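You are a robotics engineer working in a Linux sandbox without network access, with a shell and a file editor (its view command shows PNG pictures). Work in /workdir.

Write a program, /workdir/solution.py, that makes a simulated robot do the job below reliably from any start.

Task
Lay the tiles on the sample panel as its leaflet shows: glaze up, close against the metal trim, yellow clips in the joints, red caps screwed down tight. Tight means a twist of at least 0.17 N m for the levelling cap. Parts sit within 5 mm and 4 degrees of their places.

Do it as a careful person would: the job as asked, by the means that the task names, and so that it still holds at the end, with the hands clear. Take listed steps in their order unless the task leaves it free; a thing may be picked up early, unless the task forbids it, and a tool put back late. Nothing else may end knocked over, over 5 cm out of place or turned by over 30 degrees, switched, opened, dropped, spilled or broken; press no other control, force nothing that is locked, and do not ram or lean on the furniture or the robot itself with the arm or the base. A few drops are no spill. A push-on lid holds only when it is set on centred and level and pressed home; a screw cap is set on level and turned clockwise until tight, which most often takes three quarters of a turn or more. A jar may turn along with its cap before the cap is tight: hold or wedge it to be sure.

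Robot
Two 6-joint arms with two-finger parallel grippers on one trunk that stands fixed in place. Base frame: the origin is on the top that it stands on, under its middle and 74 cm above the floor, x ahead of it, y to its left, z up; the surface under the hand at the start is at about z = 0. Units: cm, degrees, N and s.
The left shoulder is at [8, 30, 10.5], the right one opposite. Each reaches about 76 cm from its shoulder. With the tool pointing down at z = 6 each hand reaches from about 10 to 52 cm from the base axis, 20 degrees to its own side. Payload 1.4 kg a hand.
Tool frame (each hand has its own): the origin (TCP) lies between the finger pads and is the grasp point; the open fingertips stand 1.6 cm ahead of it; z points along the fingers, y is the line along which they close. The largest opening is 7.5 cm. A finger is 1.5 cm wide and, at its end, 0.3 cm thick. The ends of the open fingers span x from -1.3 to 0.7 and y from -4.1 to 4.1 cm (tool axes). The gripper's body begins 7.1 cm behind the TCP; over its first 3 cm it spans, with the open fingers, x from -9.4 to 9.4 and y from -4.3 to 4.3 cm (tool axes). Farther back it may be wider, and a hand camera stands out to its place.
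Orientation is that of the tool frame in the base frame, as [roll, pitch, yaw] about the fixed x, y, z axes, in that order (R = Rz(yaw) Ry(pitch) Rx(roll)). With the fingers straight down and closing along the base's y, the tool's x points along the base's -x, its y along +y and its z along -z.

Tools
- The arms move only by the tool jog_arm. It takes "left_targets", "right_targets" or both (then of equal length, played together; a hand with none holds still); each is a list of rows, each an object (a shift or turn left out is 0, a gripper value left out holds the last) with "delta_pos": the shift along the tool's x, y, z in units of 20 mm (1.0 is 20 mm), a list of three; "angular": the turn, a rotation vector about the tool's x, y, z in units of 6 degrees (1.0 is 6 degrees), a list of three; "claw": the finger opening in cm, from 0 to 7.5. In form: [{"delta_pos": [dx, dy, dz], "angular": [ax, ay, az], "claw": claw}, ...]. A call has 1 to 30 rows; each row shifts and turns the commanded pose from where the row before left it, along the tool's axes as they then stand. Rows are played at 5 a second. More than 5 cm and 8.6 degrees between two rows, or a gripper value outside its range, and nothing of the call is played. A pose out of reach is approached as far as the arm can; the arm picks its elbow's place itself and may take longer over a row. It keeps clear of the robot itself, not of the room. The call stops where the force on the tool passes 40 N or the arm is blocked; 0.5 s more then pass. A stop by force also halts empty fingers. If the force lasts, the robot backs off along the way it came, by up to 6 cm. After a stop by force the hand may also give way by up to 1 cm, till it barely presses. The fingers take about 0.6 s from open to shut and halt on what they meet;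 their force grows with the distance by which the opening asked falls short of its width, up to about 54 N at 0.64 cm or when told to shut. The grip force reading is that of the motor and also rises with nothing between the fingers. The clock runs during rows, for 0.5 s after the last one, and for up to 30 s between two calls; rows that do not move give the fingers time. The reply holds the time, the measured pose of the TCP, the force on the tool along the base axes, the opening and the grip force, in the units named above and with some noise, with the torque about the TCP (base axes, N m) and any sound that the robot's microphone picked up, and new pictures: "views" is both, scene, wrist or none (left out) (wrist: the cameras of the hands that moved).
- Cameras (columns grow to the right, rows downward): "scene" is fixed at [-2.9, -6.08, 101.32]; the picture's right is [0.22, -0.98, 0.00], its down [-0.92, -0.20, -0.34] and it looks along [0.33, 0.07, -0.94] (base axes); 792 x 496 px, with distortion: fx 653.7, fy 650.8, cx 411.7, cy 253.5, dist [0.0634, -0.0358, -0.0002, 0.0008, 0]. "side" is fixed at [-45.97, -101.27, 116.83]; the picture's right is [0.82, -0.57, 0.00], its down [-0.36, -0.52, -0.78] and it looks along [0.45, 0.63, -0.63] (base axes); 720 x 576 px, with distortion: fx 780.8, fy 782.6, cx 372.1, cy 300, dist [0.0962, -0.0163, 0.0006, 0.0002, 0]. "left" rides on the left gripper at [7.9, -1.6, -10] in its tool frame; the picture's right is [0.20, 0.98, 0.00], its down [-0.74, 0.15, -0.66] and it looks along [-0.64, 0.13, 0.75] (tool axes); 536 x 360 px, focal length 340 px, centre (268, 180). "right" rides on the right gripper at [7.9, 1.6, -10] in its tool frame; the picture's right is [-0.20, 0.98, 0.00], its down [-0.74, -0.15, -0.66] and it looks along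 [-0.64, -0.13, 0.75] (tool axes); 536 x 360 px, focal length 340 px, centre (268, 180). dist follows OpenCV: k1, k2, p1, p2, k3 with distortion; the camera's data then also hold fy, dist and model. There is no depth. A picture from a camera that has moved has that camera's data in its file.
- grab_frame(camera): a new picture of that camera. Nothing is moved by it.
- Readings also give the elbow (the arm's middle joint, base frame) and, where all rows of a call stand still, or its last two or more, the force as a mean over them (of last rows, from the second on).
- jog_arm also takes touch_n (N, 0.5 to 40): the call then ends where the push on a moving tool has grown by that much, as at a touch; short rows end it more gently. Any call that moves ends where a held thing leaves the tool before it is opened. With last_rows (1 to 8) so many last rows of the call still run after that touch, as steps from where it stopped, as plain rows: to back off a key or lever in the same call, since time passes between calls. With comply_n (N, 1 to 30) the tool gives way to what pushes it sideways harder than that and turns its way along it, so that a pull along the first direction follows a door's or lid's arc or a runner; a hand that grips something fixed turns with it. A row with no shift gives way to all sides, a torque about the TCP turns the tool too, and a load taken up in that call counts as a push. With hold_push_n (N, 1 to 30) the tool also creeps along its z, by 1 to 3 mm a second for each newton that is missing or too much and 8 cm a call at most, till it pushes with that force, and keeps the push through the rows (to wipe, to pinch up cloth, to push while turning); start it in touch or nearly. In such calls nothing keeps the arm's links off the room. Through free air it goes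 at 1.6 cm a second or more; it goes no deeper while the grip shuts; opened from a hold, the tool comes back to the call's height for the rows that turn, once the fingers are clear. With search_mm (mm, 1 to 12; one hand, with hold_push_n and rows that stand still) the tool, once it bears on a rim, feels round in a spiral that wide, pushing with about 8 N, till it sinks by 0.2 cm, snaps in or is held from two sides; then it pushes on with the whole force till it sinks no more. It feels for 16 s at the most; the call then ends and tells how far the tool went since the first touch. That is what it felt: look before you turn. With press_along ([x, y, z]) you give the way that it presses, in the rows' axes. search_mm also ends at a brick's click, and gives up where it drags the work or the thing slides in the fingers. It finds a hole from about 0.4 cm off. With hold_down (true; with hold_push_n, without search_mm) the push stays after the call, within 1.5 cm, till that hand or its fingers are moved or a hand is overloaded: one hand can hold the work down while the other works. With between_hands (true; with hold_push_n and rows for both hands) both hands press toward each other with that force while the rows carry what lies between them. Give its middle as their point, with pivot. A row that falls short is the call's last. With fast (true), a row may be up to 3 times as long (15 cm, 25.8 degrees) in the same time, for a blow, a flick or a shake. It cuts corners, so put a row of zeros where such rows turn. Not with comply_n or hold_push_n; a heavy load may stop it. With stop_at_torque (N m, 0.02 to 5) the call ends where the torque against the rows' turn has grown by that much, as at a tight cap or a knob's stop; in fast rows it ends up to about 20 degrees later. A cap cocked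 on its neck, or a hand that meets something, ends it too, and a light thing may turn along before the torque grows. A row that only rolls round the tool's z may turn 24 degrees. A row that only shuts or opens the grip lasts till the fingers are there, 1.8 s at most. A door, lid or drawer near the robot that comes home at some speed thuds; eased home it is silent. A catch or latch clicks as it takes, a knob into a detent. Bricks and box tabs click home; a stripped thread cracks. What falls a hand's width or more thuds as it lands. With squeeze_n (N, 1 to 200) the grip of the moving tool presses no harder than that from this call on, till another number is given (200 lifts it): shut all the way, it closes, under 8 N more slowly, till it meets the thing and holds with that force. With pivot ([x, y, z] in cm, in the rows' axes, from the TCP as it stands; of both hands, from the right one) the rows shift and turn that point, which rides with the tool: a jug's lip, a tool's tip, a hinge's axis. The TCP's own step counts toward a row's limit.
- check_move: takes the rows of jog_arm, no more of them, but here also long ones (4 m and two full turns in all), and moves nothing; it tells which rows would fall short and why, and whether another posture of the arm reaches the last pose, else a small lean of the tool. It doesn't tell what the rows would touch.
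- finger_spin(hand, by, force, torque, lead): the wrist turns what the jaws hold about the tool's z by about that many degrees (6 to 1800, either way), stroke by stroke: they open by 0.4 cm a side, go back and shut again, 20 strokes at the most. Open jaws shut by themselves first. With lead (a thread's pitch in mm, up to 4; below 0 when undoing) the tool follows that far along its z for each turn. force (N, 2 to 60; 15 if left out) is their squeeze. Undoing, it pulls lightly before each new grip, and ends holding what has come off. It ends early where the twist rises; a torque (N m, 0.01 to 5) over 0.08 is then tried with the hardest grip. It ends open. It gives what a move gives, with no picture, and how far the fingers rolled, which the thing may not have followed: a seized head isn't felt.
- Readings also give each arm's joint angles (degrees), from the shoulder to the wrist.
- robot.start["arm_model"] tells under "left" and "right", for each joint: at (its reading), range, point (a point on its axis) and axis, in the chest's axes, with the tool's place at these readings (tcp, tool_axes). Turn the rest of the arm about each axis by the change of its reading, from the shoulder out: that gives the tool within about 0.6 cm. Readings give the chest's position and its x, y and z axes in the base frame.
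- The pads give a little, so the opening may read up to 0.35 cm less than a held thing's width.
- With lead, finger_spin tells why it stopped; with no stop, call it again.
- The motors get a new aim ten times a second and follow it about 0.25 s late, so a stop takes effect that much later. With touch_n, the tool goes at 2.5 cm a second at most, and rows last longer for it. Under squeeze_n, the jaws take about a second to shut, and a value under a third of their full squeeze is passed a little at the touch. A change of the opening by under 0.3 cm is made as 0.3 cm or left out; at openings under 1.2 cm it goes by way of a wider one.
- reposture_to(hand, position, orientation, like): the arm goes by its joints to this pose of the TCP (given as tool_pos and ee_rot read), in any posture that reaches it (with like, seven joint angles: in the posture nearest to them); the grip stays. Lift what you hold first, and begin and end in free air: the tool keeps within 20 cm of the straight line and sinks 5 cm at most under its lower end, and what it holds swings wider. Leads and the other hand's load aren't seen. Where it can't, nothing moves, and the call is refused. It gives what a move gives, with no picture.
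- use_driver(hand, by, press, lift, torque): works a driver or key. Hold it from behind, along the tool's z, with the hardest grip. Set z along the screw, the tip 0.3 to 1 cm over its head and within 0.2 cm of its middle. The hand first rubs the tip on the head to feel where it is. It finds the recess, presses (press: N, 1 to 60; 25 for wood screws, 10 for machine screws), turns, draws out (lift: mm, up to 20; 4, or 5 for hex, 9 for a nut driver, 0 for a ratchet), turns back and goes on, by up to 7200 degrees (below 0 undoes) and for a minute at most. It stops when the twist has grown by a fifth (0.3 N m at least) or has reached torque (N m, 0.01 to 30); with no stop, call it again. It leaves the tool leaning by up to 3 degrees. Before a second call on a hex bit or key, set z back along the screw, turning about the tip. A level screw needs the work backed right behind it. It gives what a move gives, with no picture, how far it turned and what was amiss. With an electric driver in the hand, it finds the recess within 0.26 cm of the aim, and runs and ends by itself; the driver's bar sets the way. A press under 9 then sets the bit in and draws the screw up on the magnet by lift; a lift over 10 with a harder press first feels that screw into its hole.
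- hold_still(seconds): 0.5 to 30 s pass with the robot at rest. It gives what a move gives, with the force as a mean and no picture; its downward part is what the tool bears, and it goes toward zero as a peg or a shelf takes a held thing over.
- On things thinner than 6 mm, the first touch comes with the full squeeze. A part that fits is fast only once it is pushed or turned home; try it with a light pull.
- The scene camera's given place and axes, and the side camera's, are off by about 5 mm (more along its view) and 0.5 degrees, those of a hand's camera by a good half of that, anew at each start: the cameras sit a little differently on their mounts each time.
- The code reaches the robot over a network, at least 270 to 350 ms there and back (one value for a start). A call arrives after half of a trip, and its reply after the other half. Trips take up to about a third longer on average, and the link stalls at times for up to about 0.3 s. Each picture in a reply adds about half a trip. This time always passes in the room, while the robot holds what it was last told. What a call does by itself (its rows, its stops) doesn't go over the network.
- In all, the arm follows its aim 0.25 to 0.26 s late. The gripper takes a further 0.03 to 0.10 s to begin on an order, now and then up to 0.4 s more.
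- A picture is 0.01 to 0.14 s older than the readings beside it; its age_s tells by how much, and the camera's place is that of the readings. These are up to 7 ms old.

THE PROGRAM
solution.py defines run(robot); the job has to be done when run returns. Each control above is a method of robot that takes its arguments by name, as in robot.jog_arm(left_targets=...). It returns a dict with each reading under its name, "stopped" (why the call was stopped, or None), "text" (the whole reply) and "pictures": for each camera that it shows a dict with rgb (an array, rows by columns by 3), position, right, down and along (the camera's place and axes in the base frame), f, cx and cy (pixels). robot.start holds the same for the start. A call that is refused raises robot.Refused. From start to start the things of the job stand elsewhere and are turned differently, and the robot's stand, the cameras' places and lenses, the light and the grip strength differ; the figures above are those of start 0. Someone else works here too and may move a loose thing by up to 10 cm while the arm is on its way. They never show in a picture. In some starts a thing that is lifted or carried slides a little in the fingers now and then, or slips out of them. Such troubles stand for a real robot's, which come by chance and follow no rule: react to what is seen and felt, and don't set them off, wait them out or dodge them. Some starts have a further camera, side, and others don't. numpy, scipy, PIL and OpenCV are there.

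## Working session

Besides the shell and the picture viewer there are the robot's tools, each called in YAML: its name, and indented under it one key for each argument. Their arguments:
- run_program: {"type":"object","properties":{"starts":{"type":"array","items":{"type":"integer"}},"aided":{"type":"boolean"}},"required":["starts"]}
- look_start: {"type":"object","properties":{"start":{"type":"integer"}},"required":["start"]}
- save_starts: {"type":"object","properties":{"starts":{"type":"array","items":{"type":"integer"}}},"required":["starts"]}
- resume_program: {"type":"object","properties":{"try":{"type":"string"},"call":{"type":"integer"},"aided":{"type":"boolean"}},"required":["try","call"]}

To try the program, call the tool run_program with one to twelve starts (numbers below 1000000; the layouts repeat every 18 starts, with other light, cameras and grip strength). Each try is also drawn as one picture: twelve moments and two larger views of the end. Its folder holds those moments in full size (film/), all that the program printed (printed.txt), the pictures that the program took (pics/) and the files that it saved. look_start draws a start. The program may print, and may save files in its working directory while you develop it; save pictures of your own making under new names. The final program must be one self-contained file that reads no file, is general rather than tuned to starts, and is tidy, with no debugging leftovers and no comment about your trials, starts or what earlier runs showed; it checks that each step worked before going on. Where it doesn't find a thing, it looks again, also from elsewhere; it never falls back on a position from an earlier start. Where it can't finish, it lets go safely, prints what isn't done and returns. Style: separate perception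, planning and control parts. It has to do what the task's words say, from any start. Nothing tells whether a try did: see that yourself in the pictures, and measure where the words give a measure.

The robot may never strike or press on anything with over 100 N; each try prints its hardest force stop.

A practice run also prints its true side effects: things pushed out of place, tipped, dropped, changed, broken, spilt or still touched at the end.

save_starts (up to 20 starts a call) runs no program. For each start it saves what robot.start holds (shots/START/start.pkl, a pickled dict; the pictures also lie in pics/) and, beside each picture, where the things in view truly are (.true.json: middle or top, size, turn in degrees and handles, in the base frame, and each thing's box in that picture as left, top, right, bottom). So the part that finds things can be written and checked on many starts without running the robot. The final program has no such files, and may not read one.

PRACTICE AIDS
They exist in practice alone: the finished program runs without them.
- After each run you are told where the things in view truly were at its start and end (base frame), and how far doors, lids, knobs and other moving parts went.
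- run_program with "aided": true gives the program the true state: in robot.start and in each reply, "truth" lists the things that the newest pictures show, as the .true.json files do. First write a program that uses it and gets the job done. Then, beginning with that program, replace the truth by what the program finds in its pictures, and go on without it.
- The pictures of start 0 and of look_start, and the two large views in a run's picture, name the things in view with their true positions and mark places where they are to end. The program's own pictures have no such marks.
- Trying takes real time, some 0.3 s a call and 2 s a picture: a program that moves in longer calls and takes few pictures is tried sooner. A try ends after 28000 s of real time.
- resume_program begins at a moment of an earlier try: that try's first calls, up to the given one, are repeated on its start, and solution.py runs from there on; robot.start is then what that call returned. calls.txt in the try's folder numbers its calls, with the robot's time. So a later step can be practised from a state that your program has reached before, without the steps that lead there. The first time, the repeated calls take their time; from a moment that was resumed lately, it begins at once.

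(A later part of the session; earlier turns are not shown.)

```bash
cd /workdir && cat src/70_job.py
```

```text
# ======================================================================================
# The job
# ======================================================================================

class Job:
    """Works through the leaflet, checking each step and trying it again after a setback."""

    ATTEMPTS = 8
    TIGHT, TIGHT_ENOUGH, TURN_BACK = 0.38, 0.27, 4.5 * DEG
    AROUND_CAP = 2 * NECK_RADIUS + 1.8

    def __init__(self, robot):
        self.link = Link(robot)
        self.bench = Bench(Calibration(robot.start))
        self.planner, self.eyes = Planner(self.bench), Eyes(self.link, self.bench)
        self.arms = {hand: Arm(self.link, hand, self.planner) for hand in HANDS}
        self.slots, self.upset = leaflet(), False

    # ---- The whole ----

    def work(self):
        self.persist(self.prepare)
        for count in range(len(self.slots)):
            self.persist(self.fill_all, self.slots[:count + 1])

    def persist(self, step, *arguments):
        for _ in range(self.ATTEMPTS):
            try:
                if self.upset:
                    self.recover()
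                return step(*arguments)
            except Setback as setback:
                print(f"Setback: {setback}.")
                self.upset = True
        raise Setback("a step fails again and again")

    def fill_all(self, slots):
        for slot in slots:
            if not slot.done:
                self.fill(slot)

    def fill(self, slot):
        set_down, finish = {"tile": (self.lay_tile, self.align_tile), "clip": (self.lay_clip, self.slide_clip),
                            "cap": (self.lay_cap, self.tighten)}[slot.kind.shape]
        arm = None if slot.part is not None else self.fetch(slot)
        if arm is not None:
            set_down(arm, slot)
        finish(slot)
        slot.done = True

    def recover(self):
        """Starts afresh from a look over the bench. Clips that no tile holds yet are checked again."""
        for arm in self.arms.values():
            self.free(arm)
        self.scan()
        if not any(self.bench.on_panel(part.middle) for part in self.bench.loose(GREEN) + self.bench.loose(WHITE)):
            for slot, cover in zip(self.slots, self.slots[2:]):
                slot.done &= slot.kind is not CLIP or cover.part is not None
        self.upset = False

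    def free(self, arm):
        """Gets a hand empty and clear of the work, whatever it was doing."""
        if arm.parked:
            return
        arm.relax()
        if arm.load is None and arm.opening > 1:
            arm.grip(min(arm.opening + 0.8, WIDEST))
        arm.rise(2.5)
        arm.command = arm.reading
        if arm.load is not None and arm.load.kind is not CLIP and arm.opening < 0.6:
            arm.let_go(sure=False)
        if arm.load is not None:
            with contextlib.suppress(Setback):
                self.eyes.look(arm)
            self.put_aside(arm, arm.hand)

    def leave(self):
        """Ends with both hands empty and away from the work."""
        for arm in self.arms.values():
            for _ in range(3):
                with contextlib.suppress(Setback):
                    self.free(arm)
                    arm.park()

    # ---- Looking ----

    def use(self, hand):
        """That hand's arm, with the other one out of its way."""
        for other in HANDS:
            if other != hand:
                self.arms[other].park()
        return self.arms[hand]

    def scan(self, anew=False):
        """Looks over the whole bench with both arms aside."""
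        for arm in self.arms.values():
            arm.park()
        view = self.eyes.scene(self.link.picture("scene"), self.arms.values())
        self.eyes.find_panel(view, anew)
        if anew:
            self.bench.board = self.bench.panel
        self.eyes.find_loose_parts(view)

    def prepare(self):
        """Finds the kit, and learns how each arm and its camera stand to the panel."""
        start = self.link.robot.start["pictures"]
        self.eyes.find_panel(self.eyes.scene(start["scene"], self.arms.values()), anew=True)
        self.bench.board = self.bench.panel
        for hand, arm in self.arms.items():
            self.eyes.learn_mount(arm, start[hand])
        self.scan(anew=True)
        for hand in ("right", "left"):
            self.calibrate(self.use(hand))

    def calibrate(self, arm):
        side, seen = SIDE[arm.hand], 0
        stations = [(-11, 5, -10, 15), (-9, 2, -70, 15), (-12, 8, 30, 0), (-13, 0, -35, 30), (-8, 9, 0, 15)]
        for x, y, heading, lean in stations:
            target = apply(self.bench.panel, (x, PANEL_MIDDLE[1] + side * y, RIB_TOP))
            options = self.planner.viewpoints(arm.hand, target, side * heading * DEG, lean * DEG, 9.0)
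            if options:
                arm.go_to(options[0][1], claw=WIDEST if seen == 0 else 4.0 / seen)
                seen += self.eyes.look(arm, learn_mount=True).shows_panel
            if seen == 3:
                return
        if seen == 0:
            raise Setback(f"the {arm.hand} hand does not see the panel")

    def views_of(self, point, distance):
        """Views of a point from near by, each from another side."""
        options = sorted(((cost + 0.04 * norm(point - arm.chain.base) + 0.5 * arm.parked, arm.hand, tool)
                          for arm in self.arms.values()
                          for cost, tool in self.planner.viewpoints(arm.hand, point, distance=distance)),
                         key=lambda option: option[0])
        while options:
            _, hand, tool = options[0]
            arm = self.use(hand)
            arm.go_to(tool, claw=WIDEST)
            view = self.eyes.look(arm)
            self.eyes.detect(view)
            yield view
            options = [option for option in options if norm(step_between(tool, option[2])[3:]) > 40 * DEG]

    def inspect(self, part):
        """Measures a part from near by, or strikes it off the list if it is not there."""
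        for view in itertools.islice(self.views_of(part.middle, 7.5), 3):
            if part.sure or self.eyes.measure(view, part):
                return
        self.bench.parts.remove(part)

    def survey(self, kind):
        """Measures the loose parts of a kind; tiles on their rack are measured as they are taken.
        While none is known, the hands' cameras search the bench."""
        for place in (None, *itertools.product((-30, -12), np.arange(-48, 20, 13))):
            if place is not None:
                for view in itertools.islice(self.views_of(apply(self.bench.board, (*place, RACK_TOP)), 13), 1):
                    for pose in itertools.islice(self.eyes.sightings(view, kind), 2):
                        self.bench.note(kind, pose, False)
            while doubtful := [part for part in self.bench.loose(kind) if not (part.sure or self.bench.on_rack(part))]:
                self.inspect(doubtful[0])
            if self.bench.loose(kind):
                return
        raise Setback(f"no loose {kind.name} is found")

    # ---- Fetching a part ----

    def fetch(self, slot):
        """Takes a part for the slot into a hand that can lay it, and gives that arm; gives None if
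        a part lies there already."""
        waiting = [slot] + [other for other in self.slots if other.kind is slot.kind and other.part is None and other is not slot]
        for _ in range(4):
            self.survey(slot.kind)
            for part in self.bench.loose(slot.kind):
                if self.planner.nearly_laid(slot, part):
                    slot.take_in(part)
                    return None
            part, hand, grip, relative = self.planner.choose(waiting)
            if hand is not None:
                return self.take(self.use(hand), part, grip, relative)
            self.make_reachable(part, self.planner.helper(slot))
        raise Setback(f"no {slot.kind.name} can be brought to its place")

    def make_reachable(self, part, helper):
        """Stands a part up or hands it over by way of the bench, or else clears the room around it."""
        neighbours = sorted((other for other in self.bench.parts if other.loose and norm(other.middle - part.middle) < 9),
                            key=lambda other: norm(other.middle - part.middle))
        for other in neighbours:
            if not other.sure:
                return self.inspect(other)
        for other in neighbours:
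            detour = self.planner.detour(other, helper)
            if detour is not None:
                return self.put_aside(self.take(self.use(detour[0]), other, *detour[1:]), helper)
        raise Setback(f"a {part.kind.name} lies where no hand can take it")

    def take(self, arm, part, grip, relative):
        """Measures a part from above, grips it and lifts it. A tile that the fingertips hold too
        high or too low is gripped once more."""
        part.grips_tried.append((arm.hand, grip))
        arm.go_to(backed(part.pose @ relative, Planner.HOVER), claw=grip.opening)
        for _ in range(3):
            if not self.eyes.measure(self.eyes.look(arm), part):
                part.sure = False
                raise Setback(f"the {part.kind.name} is not where it was")
            tool = part.pose @ relative
            hover = backed(tool, Planner.HOVER)
            if norm(step_between(arm.tool, hover)[:3]) < 1.5:
                break
            arm.go_to(hover)
        arm.glide(hover, backed(tool, 1.2))
        arm.correct()
        self.close_on(arm, part, grip, tool)
        if part.kind.shape == "tile":
            self.eyes.look(arm)
            too_high = fingertip_level(inv(arm.in_hand)) - fingertip_level(grip.pose)
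            if abs(too_high) > 0.25:
                arm.let_go(sure=True)
                arm.grip(grip.opening)
                tool = shifted(tool, -np.clip(too_high, -0.6, 0.5) * EZ)
                self.close_on(arm, part, grip, tool)
        away = -0.5 * self.bench.panel[:3, 0] * (part.kind is CLIP and self.bench.on_panel(part.middle))
        arm.glide(shifted(tool, away), shifted(tool, away + (2.2 if part.kind.shape == "tile" else 1.5) * EZ), speed=0.6)
        self.eyes.look(arm)
        return arm

    def close_on(self, arm, part, grip, tool):
        arm.glide(tool, speed=0.6)
        arm.settle(tool, 0.12, tries=1)
        arm.grip(0.0)
        if not grip.width - 0.5 < arm.opening < grip.width + 0.4:
            part.sure = False
            arm.grip(grip.opening)
            raise Setback(f"the fingers miss the {part.kind.name}")
        arm.hold(part, inv(grip.pose), tool)

    def put_aside(self, arm, helper):
        """Sets the held part down upright in a free place, or else back where it was."""
        part, opening = arm.load, min(arm.opening + 1.5, WIDEST)
        pose = self.planner.aside(arm.hand, part, inv(arm.in_hand), opening, helper)
        tool = arm.taken_at if pose is None else pose @ inv(arm.in_hand)
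        arm.go_to(shifted(tool, 2 * EZ))
        arm.glide(shifted(tool, 0.7 * EZ))
        arm.correct()
        arm.glide(shifted(tool, -0.2 * EZ), speed=0.3, wait=1)
        arm.relax()
        arm.let_go(sure=False)
        arm.grip(opening)
        arm.rise(3.0)

    def bring(self, arm, slot, offset):
        """Carries the held part to an offset from where it is to be set down, and measures there
        how it is held. Gives the pose to set it down in, in the panel's frame."""
        pose = None
        for arrived in (False, True, True, True):
            obstacles = Obstacles(self.bench, slot.beneath())
            option = self.planner.lay(arm.hand, slot, inv(arm.in_hand), arm.opening, obstacles, 0.1, pose)
            if option is None:
                raise Setback(f"the {slot.kind.name} cannot be laid as it is held")
            pose, local = option[1], inv(self.bench.panel) @ option[1]
            off = step_between(self.bench.panel @ shifted(local, offset), arm.load.pose)
            if arrived and norm(off[:3]) < 1.0 and norm(off[3:]) < 6 * DEG:
                return local
            arm.go_to(self.holding(arm, shifted(local, offset)))
            self.eyes.look(arm)
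        raise Setback(f"the {slot.kind.name} does not come to its place")

    def holding(self, arm, local):
        """The tool's pose that gives the held part this pose in the panel's frame."""
        return self.bench.panel @ local @ inv(arm.in_hand)

    def release(self, arm, slot, level, opening):
        """Lets go of a part that stands level in its slot, or short of it."""
        slot.take_in(arm.load)
        arm.let_go(sure=True)
        slot.part.pose = flat_pose(np.r_[slot.part.pose[:2, 3], level], yaw_of(slot.part.pose))
        arm.grip(opening)

    def confirm(self, slot):
        """Looks at a laid part from other sides, after it did not show as expected."""
        within = 0.7, 0.7, 0.85 * (slot.kind is CAP)
        for view in itertools.islice(self.views_of(slot.part.middle, 7.5), 3):
            if self.eyes.locate(view, slot.part, within)[:2].max() < 0.1:
                return
        raise self.vacate(slot, "is not seen where it was laid")

    def vacate(self, slot, fault):
        """Counts the slot's part as loose again, and gives the setback to raise."""
        slot.part.sure = False
        slot.clear()
        return Setback(f"the {slot} {fault}")

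    # ---- Tiles ----

    def lay_tile(self, arm, slot):
        """Moves the tile to the left just above the ribs, which it might catch on, until it meets the
        trim or its neighbour. Sets it down there, a finger's room short of its place."""
        local, left = self.bring(arm, slot, np.array([0, -Planner.TILE_ASIDE, 2.0])), self.bench.panel[:3, 1]

        def at(aside, height):
            return self.holding(arm, shifted(local, (0, aside, height)))

        def lower(aside, height, press):
            if arm.advance(at(aside, height), -EZ, press, 1.2) > 0.35:
                raise Setback(f"the {slot} does not go down")

        arm.correct(0.7)
        lower(-Planner.TILE_ASIDE, 0.5, 0.0)
        contact = (TRIM_GAP, JOINT)[slot.column] + 0.08
        arm.feel(at(contact, 0.4), left)
        pose = arm.tool @ arm.in_hand
        unseen = contact - (pose - self.bench.panel @ local)[:3, 3] @ left
        arm.in_hand = inv(arm.tool) @ shifted(pose, unseen * left)
        arm.glide(at(0, 0.4), speed=0.4)
        arm.settle(at(0, 0.4), 0.12, tries=2)
        lower(0, 0.2, 0.3)
        arm.relax()
        self.release(arm, slot, RIB_TOP, TILE[0] + 0.7)
        arm.rise(1.8)

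    def align_tile(self, slot):
        for _ in range(2):
            self.push_home(slot, 0)
            self.push_home(slot, 1)
            shift, turn = self.bench.offset(slot, slot.part)
            if shift[0] > -0.25 and abs(turn) < 1.5 * DEG:
                return
        if shift[0] < -0.45 or abs(turn) > 3 * DEG:
            raise Setback(f"the {slot} lies askew")

    def push_home(self, slot, axis):
        """Pushes a tile or clip with shut fingers towards the far trim (axis 0) or the left trim
        (axis 1), until a look across that axis shows it at its place."""
        part, within = slot.part, ((0.6, 0.3 * (slot.kind is CLIP), 0), (0.25, 1.2, 0))[axis]
        leads = (0.0, 0.7) if part.kind is CLIP else (0.35, (1.4, 1.7)[axis])
        extra, expected = 0.35 * (part.kind is CLIP or (slot.row, slot.column)[axis] == 0), None
        confirmed = False
        for tolerance in np.linspace((0.12, 0.22)[axis], 0.4, 6):
            arm, direction, touching, _ = self.plan_push(slot, axis, self.arms.values())
            self.use(arm.hand).go_to(shifted(touching, 2.5 * EZ - 0.6 * direction), claw=0.0)
            confirmed = self.eyes.locate(self.eyes.look(arm), part, within)[axis] > 0.08 and not confirmed
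            if confirmed:
                self.confirm(slot)
                continue
            if part.kind is CLIP and abs(self.bench.offset(slot, part)[0][1]) > 0.3:
                raise self.vacate(slot, "stands beside its lane")
            _, direction, touching, gap = self.plan_push(slot, axis, [arm])
            if gap < tolerance:
                return
            extra += 0.0 if expected is None else np.clip(gap - expected, 0, 0.3)
            arm.correct()
            arm.glide(shifted(touching, 1.2 * EZ - 0.6 * direction), shifted(touching, -0.6 * direction), speed=0.7)
            arm.correct()
            expected = arm.advance(shifted(touching, (gap + extra) * direction), direction, *leads)
            part.pose = shifted(part.pose, min(-self.bench.offset(slot, part)[0][axis], gap + extra - expected) * direction)
            arm.rise(2.0, -0.5 * direction)
        raise self.vacate(slot, "does not come to its place")

    def plan_push(self, slot, axis, arms):
        """The arm and direction of a push, the tool's pose at first touch, and the way to go from there.
        A tile that lies askew is pushed nearer to the end that lags."""
        part, panel = slot.part, self.bench.panel
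        shift, turn = self.bench.offset(slot, part)
        gap, aside = -shift[axis], 0.0
        if part.kind.shape == "tile" and axis == 0 and abs(turn) > 0.8 * DEG:
            aside = np.clip(21 * turn / max(gap, 0.01), -5.5, 5.5)
        size = STEM if part.kind is CLIP else TILE
        contact = part.pose[:3, 3] + panel[:3, :3] @ rotation(turn * EZ) @ (aside * EY - np.eye(3)[axis] * size / 2)
        gap += aside * turn
        for arm in sorted(arms, key=lambda arm: arm.parked):
            tool = self.planner.pusher(arm.hand, part, contact, panel[:3, axis], gap, arm.tool)
            if tool is not None:
                return arm, panel[:3, axis], tool, gap
        raise Setback(f"the {slot} cannot be reached for a push")

    # ---- Clips ----

    def lay_clip(self, arm, slot):
        """Sets the clip down with one side of its foot on the rib beside its lane, so that the other
        side drops into the lane. Takes it again, moves it over until that side meets the opposite rib,
        and lets it fall flat."""
        local = shifted(self.bring(arm, slot, np.array([0, 0.3, 1.6])), (0, 0.3, RIB_TOP - SLAB_TOP + 0.1))
        across, tool = self.bench.panel[:3, 1], self.holding(arm, local)
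        arm.correct()
        arm.glide(tool, speed=0.4)
        arm.settle(tool, 0.12, tries=1)
        self.release(arm, slot, SLAB_TOP, 0.9)
        slot.part.pose = self.bench.panel @ make_pose((local[0, 3], *slot.pose[1:3, 3]))
        arm.grip(0.0)
        arm.glide(shifted(tool, -0.85 * across), shifted(tool, -0.45 * across), speed=0.25)
        arm.grip(1.4)
        arm.rise(3.2)

    def slide_clip(self, slot):
        self.push_home(slot, 0)

    # ---- Caps ----

    def lay_cap(self, arm, slot):
        """Lowers the cap over the stem, circling a little if it catches, until it rests on the thread."""
        local = self.bring(arm, slot, (STEM_TOP - TILE_TOP + 0.9) * EZ)
        local[:2, 3] = (local + inv(self.bench.panel) @ slot.under.part.pose)[:2, 3] / 2

        def at(level):
            return self.holding(arm, shifted(local, (level - TILE_TOP) * EZ))

        arm.correct()
        arm.glide(at(STEM_TOP + 0.4), speed=0.5)
        arm.settle(at(STEM_TOP + 0.4))
        for level in np.linspace(STEM_TOP, THREAD_START - 0.3, 4)[1:]:
            for radius in (0.0, 0.3, 0.6):
                circle = [shifted(at(level), offset) for offset in ring(radius, 0, 6) if radius]
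                arm.glide(*circle, at(level), speed=0.35, wait=1)
                if (arm.tool @ arm.in_hand)[2, 3] < max(level, THREAD_START) + 0.4:
                    break
            else:
                raise Setback("the cap does not go over the stem")
        arm.relax()
        self.release(arm, slot, THREAD_START, self.AROUND_CAP)

    def check_cap(self, arm, slot):
        """The level of a cap's underside, by a look at it."""
        if self.eyes.locate(self.eyes.look(arm), slot.part, (0.25, 0.25, 0.85)).max() > 0.3:
            tool = arm.tool
            self.confirm(slot)
            self.use(arm.hand).go_to(tool, claw=self.AROUND_CAP)
        if norm(self.bench.offset(slot, slot.part)[0][:2]) > 0.8:
            raise self.vacate(slot, "stands beside its stem")
        return slot.part.pose[2, 3]

    def tighten(self, slot):
        """Screws the cap down stroke by stroke until the twist shows that it is tight. That twists the
        clip in its lane, so a column's last cap is turned a little back with all that it clamps."""
        hand, lean, headings = self.planner.strokes(slot, self.AROUND_CAP)
        arm = self.use(hand)
        arm.go_to(screwing(slot.part.pose[:3, 3], slot.part.pose[2, 3] + 0.3, headings[0], lean), claw=self.AROUND_CAP)
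        level = np.clip(self.check_cap(arm, slot), TILE_TOP, THREAD_START)
        screw = Screwing(arm, slot.part.pose[:3, 3], level, lean, headings, self.bench.panel[:3, 0])
        peak, strained = 0.0, 0
        while peak < (self.TIGHT if strained < 3 else self.TIGHT_ENOUGH):
            if screw.turned > ((level - TILE_TOP) / THREAD_PITCH + 1.6) * 360 * DEG:
                if level > TILE_TOP + 0.45 or strained:
                    raise Setback(f"the {slot} does not become tight")
                screw.take_hold(self.AROUND_CAP)
                arm.hold(slot.part, inv(arm.tool) @ slot.part.pose, arm.tool)
                raise self.vacate(slot, "has missed the thread and is taken off")
            screw.take_hold(self.AROUND_CAP)
            if screw.stroke():
                peak = max(peak, screw.strain(self.TIGHT, self.TURN_BACK * slot.row))
                strained += peak > 0.15
            arm.grip(self.AROUND_CAP)
            slot.part.pose[2, 3] = screw.level
        if self.check_cap(arm, slot) > TILE_TOP + 0.45:
            raise Setback(f"the {slot} binds above the tiles")
        arm.rise(2.0)


def run(robot):
    job = Job(robot)
    try:
        job.work()
    except Setback as setback:
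        print(f"Giving up: {setback}.")
    job.leave()
    undone = [str(slot) for slot in job.slots if not slot.done]
    print("Not done: " + "; ".join(undone) + "." if undone else "All tiles, clips and caps are in place.")
```

```bash
cd /workdir && cat src/60_control.py; cat dev/build.py
```

```text
# ======================================================================================
# Control
# ======================================================================================

class Link:
    """The robot and its newest readings."""

    def __init__(self, robot):
        self.robot, self.readings, self.tools = robot, {}, {}
        self.take_in(robot.start)

    def take_in(self, reply):
        self.readings.update(reply)
        for hand in HANDS:
            if f"{hand}_ee_rot" in reply:
                roll, pitch, yaw = np.array(reply[f"{hand}_ee_rot"]) * DEG
                turn = rotation(yaw * EZ) @ rotation(pitch * EY) @ rotation(roll * EX)
                self.tools[hand] = make_pose(reply[f"{hand}_tool_pos"], turn)

    def call(self, control, **arguments):
        try:
            reply = getattr(self.robot, control)(**arguments)
        except self.robot.Refused as refusal:
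            raise Setback(f"{control} is refused: {refusal}") from refusal
        self.take_in(reply)
        return reply

    def picture(self, camera):
        return self.call("grab_frame", camera=camera)["pictures"][camera]


def paced(poses, speed):
    """One pose a row along a run of poses, easing in and out. speed is in cm a row."""
    steps = np.array([step_between(first, second) for first, second in zip(poses, poses[1:])])
    efforts = np.maximum(norm(steps[:, :3], axis=1) / speed, norm(steps[:, 3:], axis=1) / (7.5 * DEG))
    marks = np.r_[0, np.cumsum(efforts + 1e-9)]
    if marks[-1] < 0.5:
        return [poses[-1]]
    strides = np.r_[0.5, np.ones(int(np.ceil(max(0, marks[-1] - 0.9)))), 0.4]
    places = np.interp(np.cumsum(strides) / strides.sum() * marks[-1], marks, np.arange(len(poses)))
    return [between(poses[int(p)], poses[int(p) + 1], p % 1) for p in places[:-1]] + [poses[-1]]


class Arm:
    """One arm. Its methods take true poses of the tool; the command is kept in the readings' terms."""

    def __init__(self, link, hand, planner):
        self.link, self.hand, self.planner = link, hand, planner
        self.calibration, self.chain = planner.calibration, planner.chains[hand]
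        self.command, self.trim = self.reading, np.zeros(6)
        self.load, self.in_hand, self.taken_at = None, np.eye(4), None

    @property
    def reading(self):
        return self.link.tools[self.hand]

    @property
    def angles(self):
        return np.array(self.link.readings[f"{self.hand}_joint angles"])[self.chain.used] * DEG

    @property
    def opening(self):
        return float(self.link.readings[f"{self.hand}_grip_width"])

    @property
    def twist(self):
        """The torque on the tool about the vertical, against a clockwise turn."""
        return float(self.link.readings[f"{self.hand}_torque"][2])

    @property
    def tool(self):
        return self.calibration.tool(self.hand, self.angles, self.reading)

    @property
    def parked(self):
        return np.abs(self.angles - self.planner.parked(self.hand)).max() < 5 * DEG

    @property
    def held_up(self):
        lag = step_between(self.reading, self.command)
        return norm(lag[:3]) > 1.5 or norm(lag[3:]) > 4 * DEG

    def hulls(self):
        """Rough convex pieces of the whole arm."""
        points, ball = self.chain.forward(self.angles)[1], box((-3.5,) * 3, (3.5,) * 3)
        links = [np.vstack([first + ball, second + ball]) for first, second in zip(points, points[1:])]
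        return links + [apply(self.reading, gripper_points(WIDEST))]

    def play(self, commands, claw=None, claw_row=0, **options):
        """Sends the commands, one a row. Gives why the robot stopped, or None."""
        rows = []
        for before, after in zip([self.command] + commands, commands):
            step = step_between(np.eye(4), inv(before) @ after)
            rows.append({"delta_pos": (step[:3] / 2).tolist(), "angular": (step[3:] / (6 * DEG)).tolist()})
        if claw is not None:
            rows[min(claw_row, len(rows) - 1)]["claw"] = float(np.clip(claw, 0, WIDEST))
        for first in range(0, len(rows), 30):
            reply = self.link.call("jog_arm", **{f"{self.hand}_targets": rows[first:first + 30]}, **options)
            self.command = commands[first:first + 30][-1]
            stop = reply["stopped"] or "out of reach" in reply["text"] and self.held_up and "a pose is out of reach"
            if stop:
                self.command, self.trim = self.reading, np.zeros(6)
                if self.load is not None and "left the tool" in stop:
                    self.let_go(sure=False)
                return stop
        return None

    def hold(self, part, in_hand, taken_at):
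        """Notes that a part is in the hand."""
        self.load, self.in_hand, self.taken_at, part.held = part, in_hand, taken_at, True

    def let_go(self, sure):
        """Notes that the load is no longer in the hand."""
        part, self.load = self.load, None
        part.pose, part.held, part.sure = self.tool @ self.in_hand, False, sure

    def run(self, commands, claw=None, **options):
        stop = self.play(commands, claw, **options)
        if stop:
            raise Setback(f"the {self.hand} arm stopped: {stop}")

    def commands_for(self, tools):
        angles = self.angles
        for tool in tools:
            angles = self.calibration.angles_for(self.hand, tool, angles)
            if angles is None or self.chain.slack(angles) < -2.5 * DEG:
                raise Setback(f"a pose is out of the {self.hand} arm's reach")
            yield nudged(self.chain.forward(angles)[0], self.trim)

    def glide(self, *tools, speed=1.0, claw=None, wait=0):
        """Moves in straight lines through the poses, and stays for so many rows."""
        commands = [self.command]
        for command in self.commands_for(tools):
            commands += paced([commands[-1], command], speed)
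        self.run(commands[1:] + commands[-1:] * wait, claw)

    def sweep(self, tools, claw=None, **options):
        """Moves through closely spaced poses without a halt. Gives why the robot stopped, or None."""
        return self.play(paced([self.command, *self.commands_for(tools)], 1.0), claw, **options)

    def rise(self, height, aside=np.zeros(3)):
        """Moves aside and then up, leaning the tool if the wrist cannot keep its turn."""
        start = shifted(self.reading, aside)
        top = self.chain.forward(self.chain.nearest(shifted(start, height * EZ), self.angles))[0]
        self.run(paced([self.command, nudged(start, self.trim)], 0.6) + paced([nudged(start, self.trim), nudged(top, self.trim)], 1.0))

    def settle(self, tool, tolerance=0.08, tries=3):
        """Trims the command until the tool stands at a pose in free air."""
        for _ in range(tries):
            error = step_between(self.tool, tool)
            if norm(error[:2]) < tolerance and abs(error[2]) < 1.5 * tolerance and norm(error[3:]) < 0.8 * DEG:
                return
            self.correct(0.8)
            self.glide(tool)

    def correct(self, gain=1.0):
        """Notes how far the tool trails its command in free air, for the moves that follow."""
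        if self.held_up:
            raise Setback(f"the {self.hand} hand is held up")
        self.trim = self.trim + gain * (step_between(self.reading, self.command) - self.trim)

    def advance(self, tool, direction, least, most):
        """Pushes on to a pose. The arm gives like a spring, so the command leads the tool by at least
        and at most so much. Gives how far the tool stays short."""
        ahead = least
        while True:
            self.glide(shifted(tool, ahead * direction), speed=0.35)
            short = (tool - self.tool)[:3, 3] @ direction
            if short < 0.07 or ahead + short > most - 0.1:
                return short
            ahead = min(most - short, ahead + short + 0.05)

    def feel(self, tool, direction):
        """Goes along a level direction until something near a pose holds the tool back. Short steps
        let it keep that pose's height."""
        ahead = past = (self.tool - tool)[:3, 3] @ direction
        sunk = 0.0
        for _ in range(12):
            former, ahead = past, min(ahead + 0.42, past + 0.95)
            self.glide(shifted(tool, ahead * direction - sunk * EZ), speed=0.4)
            past, risen = (self.tool - tool)[:3, 3] @ direction, (self.tool - tool)[2, 3]
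            if past > 0.9:
                break
            if past > -0.7 and ahead > 0.1 and (ahead - past > 0.75 or ahead - past > 0.45 and past - former < 0.15):
                return
            sunk += max(0.9 * risen, 0.4 * risen)
        raise Setback(f"the {self.hand} hand feels nothing in its way")

    def relax(self):
        """Takes the command back to where the tool is, so that it presses on nothing."""
        self.run(paced([self.command, self.reading], 1.0))
        self.trim = np.zeros(6)

    def grip(self, opening, **options):
        self.run([self.command], opening, **options)

    def travel(self, goal, claw=None):
        """Goes over all things to a posture."""
        start = self.chain.inverse(self.command, self.angles)
        openings = np.unique(np.linspace(self.opening, self.opening if claw is None else claw, 3).round(1))
        body = [gripper_points(opening) for opening in openings]
        if self.load is not None:
            sag = 0.7 * (self.load.kind.shape == "tile")
            body.append(apply(self.in_hand, part_points(self.load.kind) - sag * EZ))
        runs = self.planner.path(self.hand, self.angles if start is None else start, goal, np.vstack(body))
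        commands, starts = [self.command], []
        for postures in runs:
            starts.append(len(commands))
            if len(postures):
                poses = [commands[-1]] + [self.chain.forward(angles)[0] for angles in postures[1:]]
                commands += paced(poses, 3.0 if len(postures) > 8 else 1.6)
        self.trim = np.zeros(6)
        self.run(commands[1:] + commands[-1:], claw, claw_row=starts[1] if starts[1] > 1 else 0)
        self.command = between(self.command, self.reading, 0.3)
        self.correct(0.3)

    def go_to(self, tool, claw=None):
        angles = self.planner.posture(self.hand, tool)
        if angles is None:
            raise Setback(f"a pose is out of the {self.hand} arm's reach")
        self.travel(angles, claw)

    def park(self):
        if not self.parked:
            self.travel(self.planner.parked(self.hand))


class Screwing:
    """Turns a cap clockwise about its stem, in strokes between the first and the last of some headings.
    The hand bears down lightly, which keeps the clip's foot in its lane, and towards the far trim, so that
    the stem does not open the joint. The tiles give way under a tight cap, so it then bears harder."""

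    STEP, PRESS, LEAD = 3 * DEG, 0.35, 0.55

    def __init__(self, arm, place, level, lean, headings, to_trim):
        self.arm, self.place, self.start_level, self.lean = arm, place + 0.1 * to_trim, level, lean
        self.bearing = to_trim - EZ
        self.first, self.last = headings[0], headings[-1]
        self.heading, self.turned = self.first, 0.0

    @property
    def level(self):
        return max(TILE_TOP, self.start_level - THREAD_PITCH * self.turned / (2 * np.pi))

    def tool(self):
        return screwing(self.place, self.level - 0.05, self.heading, self.lean)

    def turn_to(self, heading, holding):
        """The tool's poses on the way to a heading; the cap follows if it is held."""
        for step in np.linspace(self.heading, heading, 2 + int(abs(heading - self.heading) / (10 * DEG)))[1:]:
            self.heading, self.turned = step, self.turned + holding * (self.heading - step)
            yield shifted(self.tool(), self.PRESS * holding * self.bearing)

    def take_hold(self, opening):
        stop = self.arm.sweep(self.turn_to(self.first, False), opening)
        if stop:
            raise Setback(f"the {self.arm.hand} arm stopped: {stop}")
        self.arm.correct(0.6)
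        self.arm.settle(self.tool(), 0.12, tries=2)
        self.arm.grip(0.0)
        if abs(self.arm.opening - 2 * NECK_RADIUS) > 0.45:
            raise Setback("the fingers miss the cap")

    def stroke(self):
        """Turns to the end of the stroke. Tells whether the cap resisted on the way."""
        stop = self.arm.sweep(self.turn_to(self.last, True), stop_at_torque=0.14)
        if stop:
            short = (yaw_of(self.arm.tool @ inv(self.tool())) + np.pi / 2) % (2 * np.pi) - np.pi / 2
            self.heading, self.turned = self.heading + short, self.turned - short
        return bool(stop)

    def strain(self, twist, back):
        """Turns on in small steps until the twist is reached, the stroke ends or the cap proves to run
        freely. Then unwinds the wrist and turns back by that much. Gives the highest twist."""
        twists, lead = [0.0], self.LEAD * self.bearing
        while self.heading > self.last and twists[-1] < twist and (len(twists) < 7 or max(twists[-6:]) > 0.12):
            tools = self.turn_to(self.heading - self.STEP, True)
            self.arm.glide(*(shifted(tool, lead * (max(twists) > 0.12)) for tool in tools), wait=3)
            twists.append(self.arm.twist)
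        if max(twists) > 0.12:
            unwound = self.heading + yaw_of(self.arm.reading @ inv(self.arm.command)) + back
            self.arm.glide(*(shifted(tool, lead) for tool in self.turn_to(unwound, False)), wait=2)
            self.arm.relax()
        return max(twists)


import sys,glob,base64,zlib
# build.py final | build.py script.py [checkpoint.pkl]
s=''.join(open(f).read() for f in sorted(glob.glob('/workdir/src/*.py'))).rstrip()+'\n'
if sys.argv[1]=='final':s=''.join(l for l in s.splitlines(True) if '#dev' not in l)
else:
    s+='\nRESUME=%r\n'%(base64.b64encode(zlib.compress(open(sys.argv[2],'rb').read())).decode() if len(sys.argv)>2 else None)
    s+=open('/workdir/dev/hook.py').read()+open(sys.argv[1]).read()
compile(s,'s','exec');open('/workdir/solution.py','w').write(s)
```

```bash
cd /workdir && cat dev/x1.py && python dev/build.py dev/x1.py && wc -l solution.py
```

```text
def run(robot):
    job=make_job(robot)
    try:
        try:
            if not RESUME:job.persist(job.prepare);checkpoint('prepared')
            for count in range(len(job.slots)):job.persist(job.fill_all,job.slots[:count+1])
        except Setback as s:print('Giving up',s)
        job.leave();print('done',sum(s.done for s in job.slots))
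    except Exception:P_(traceback.format_exc())
    dump()
2620 solution.py
```

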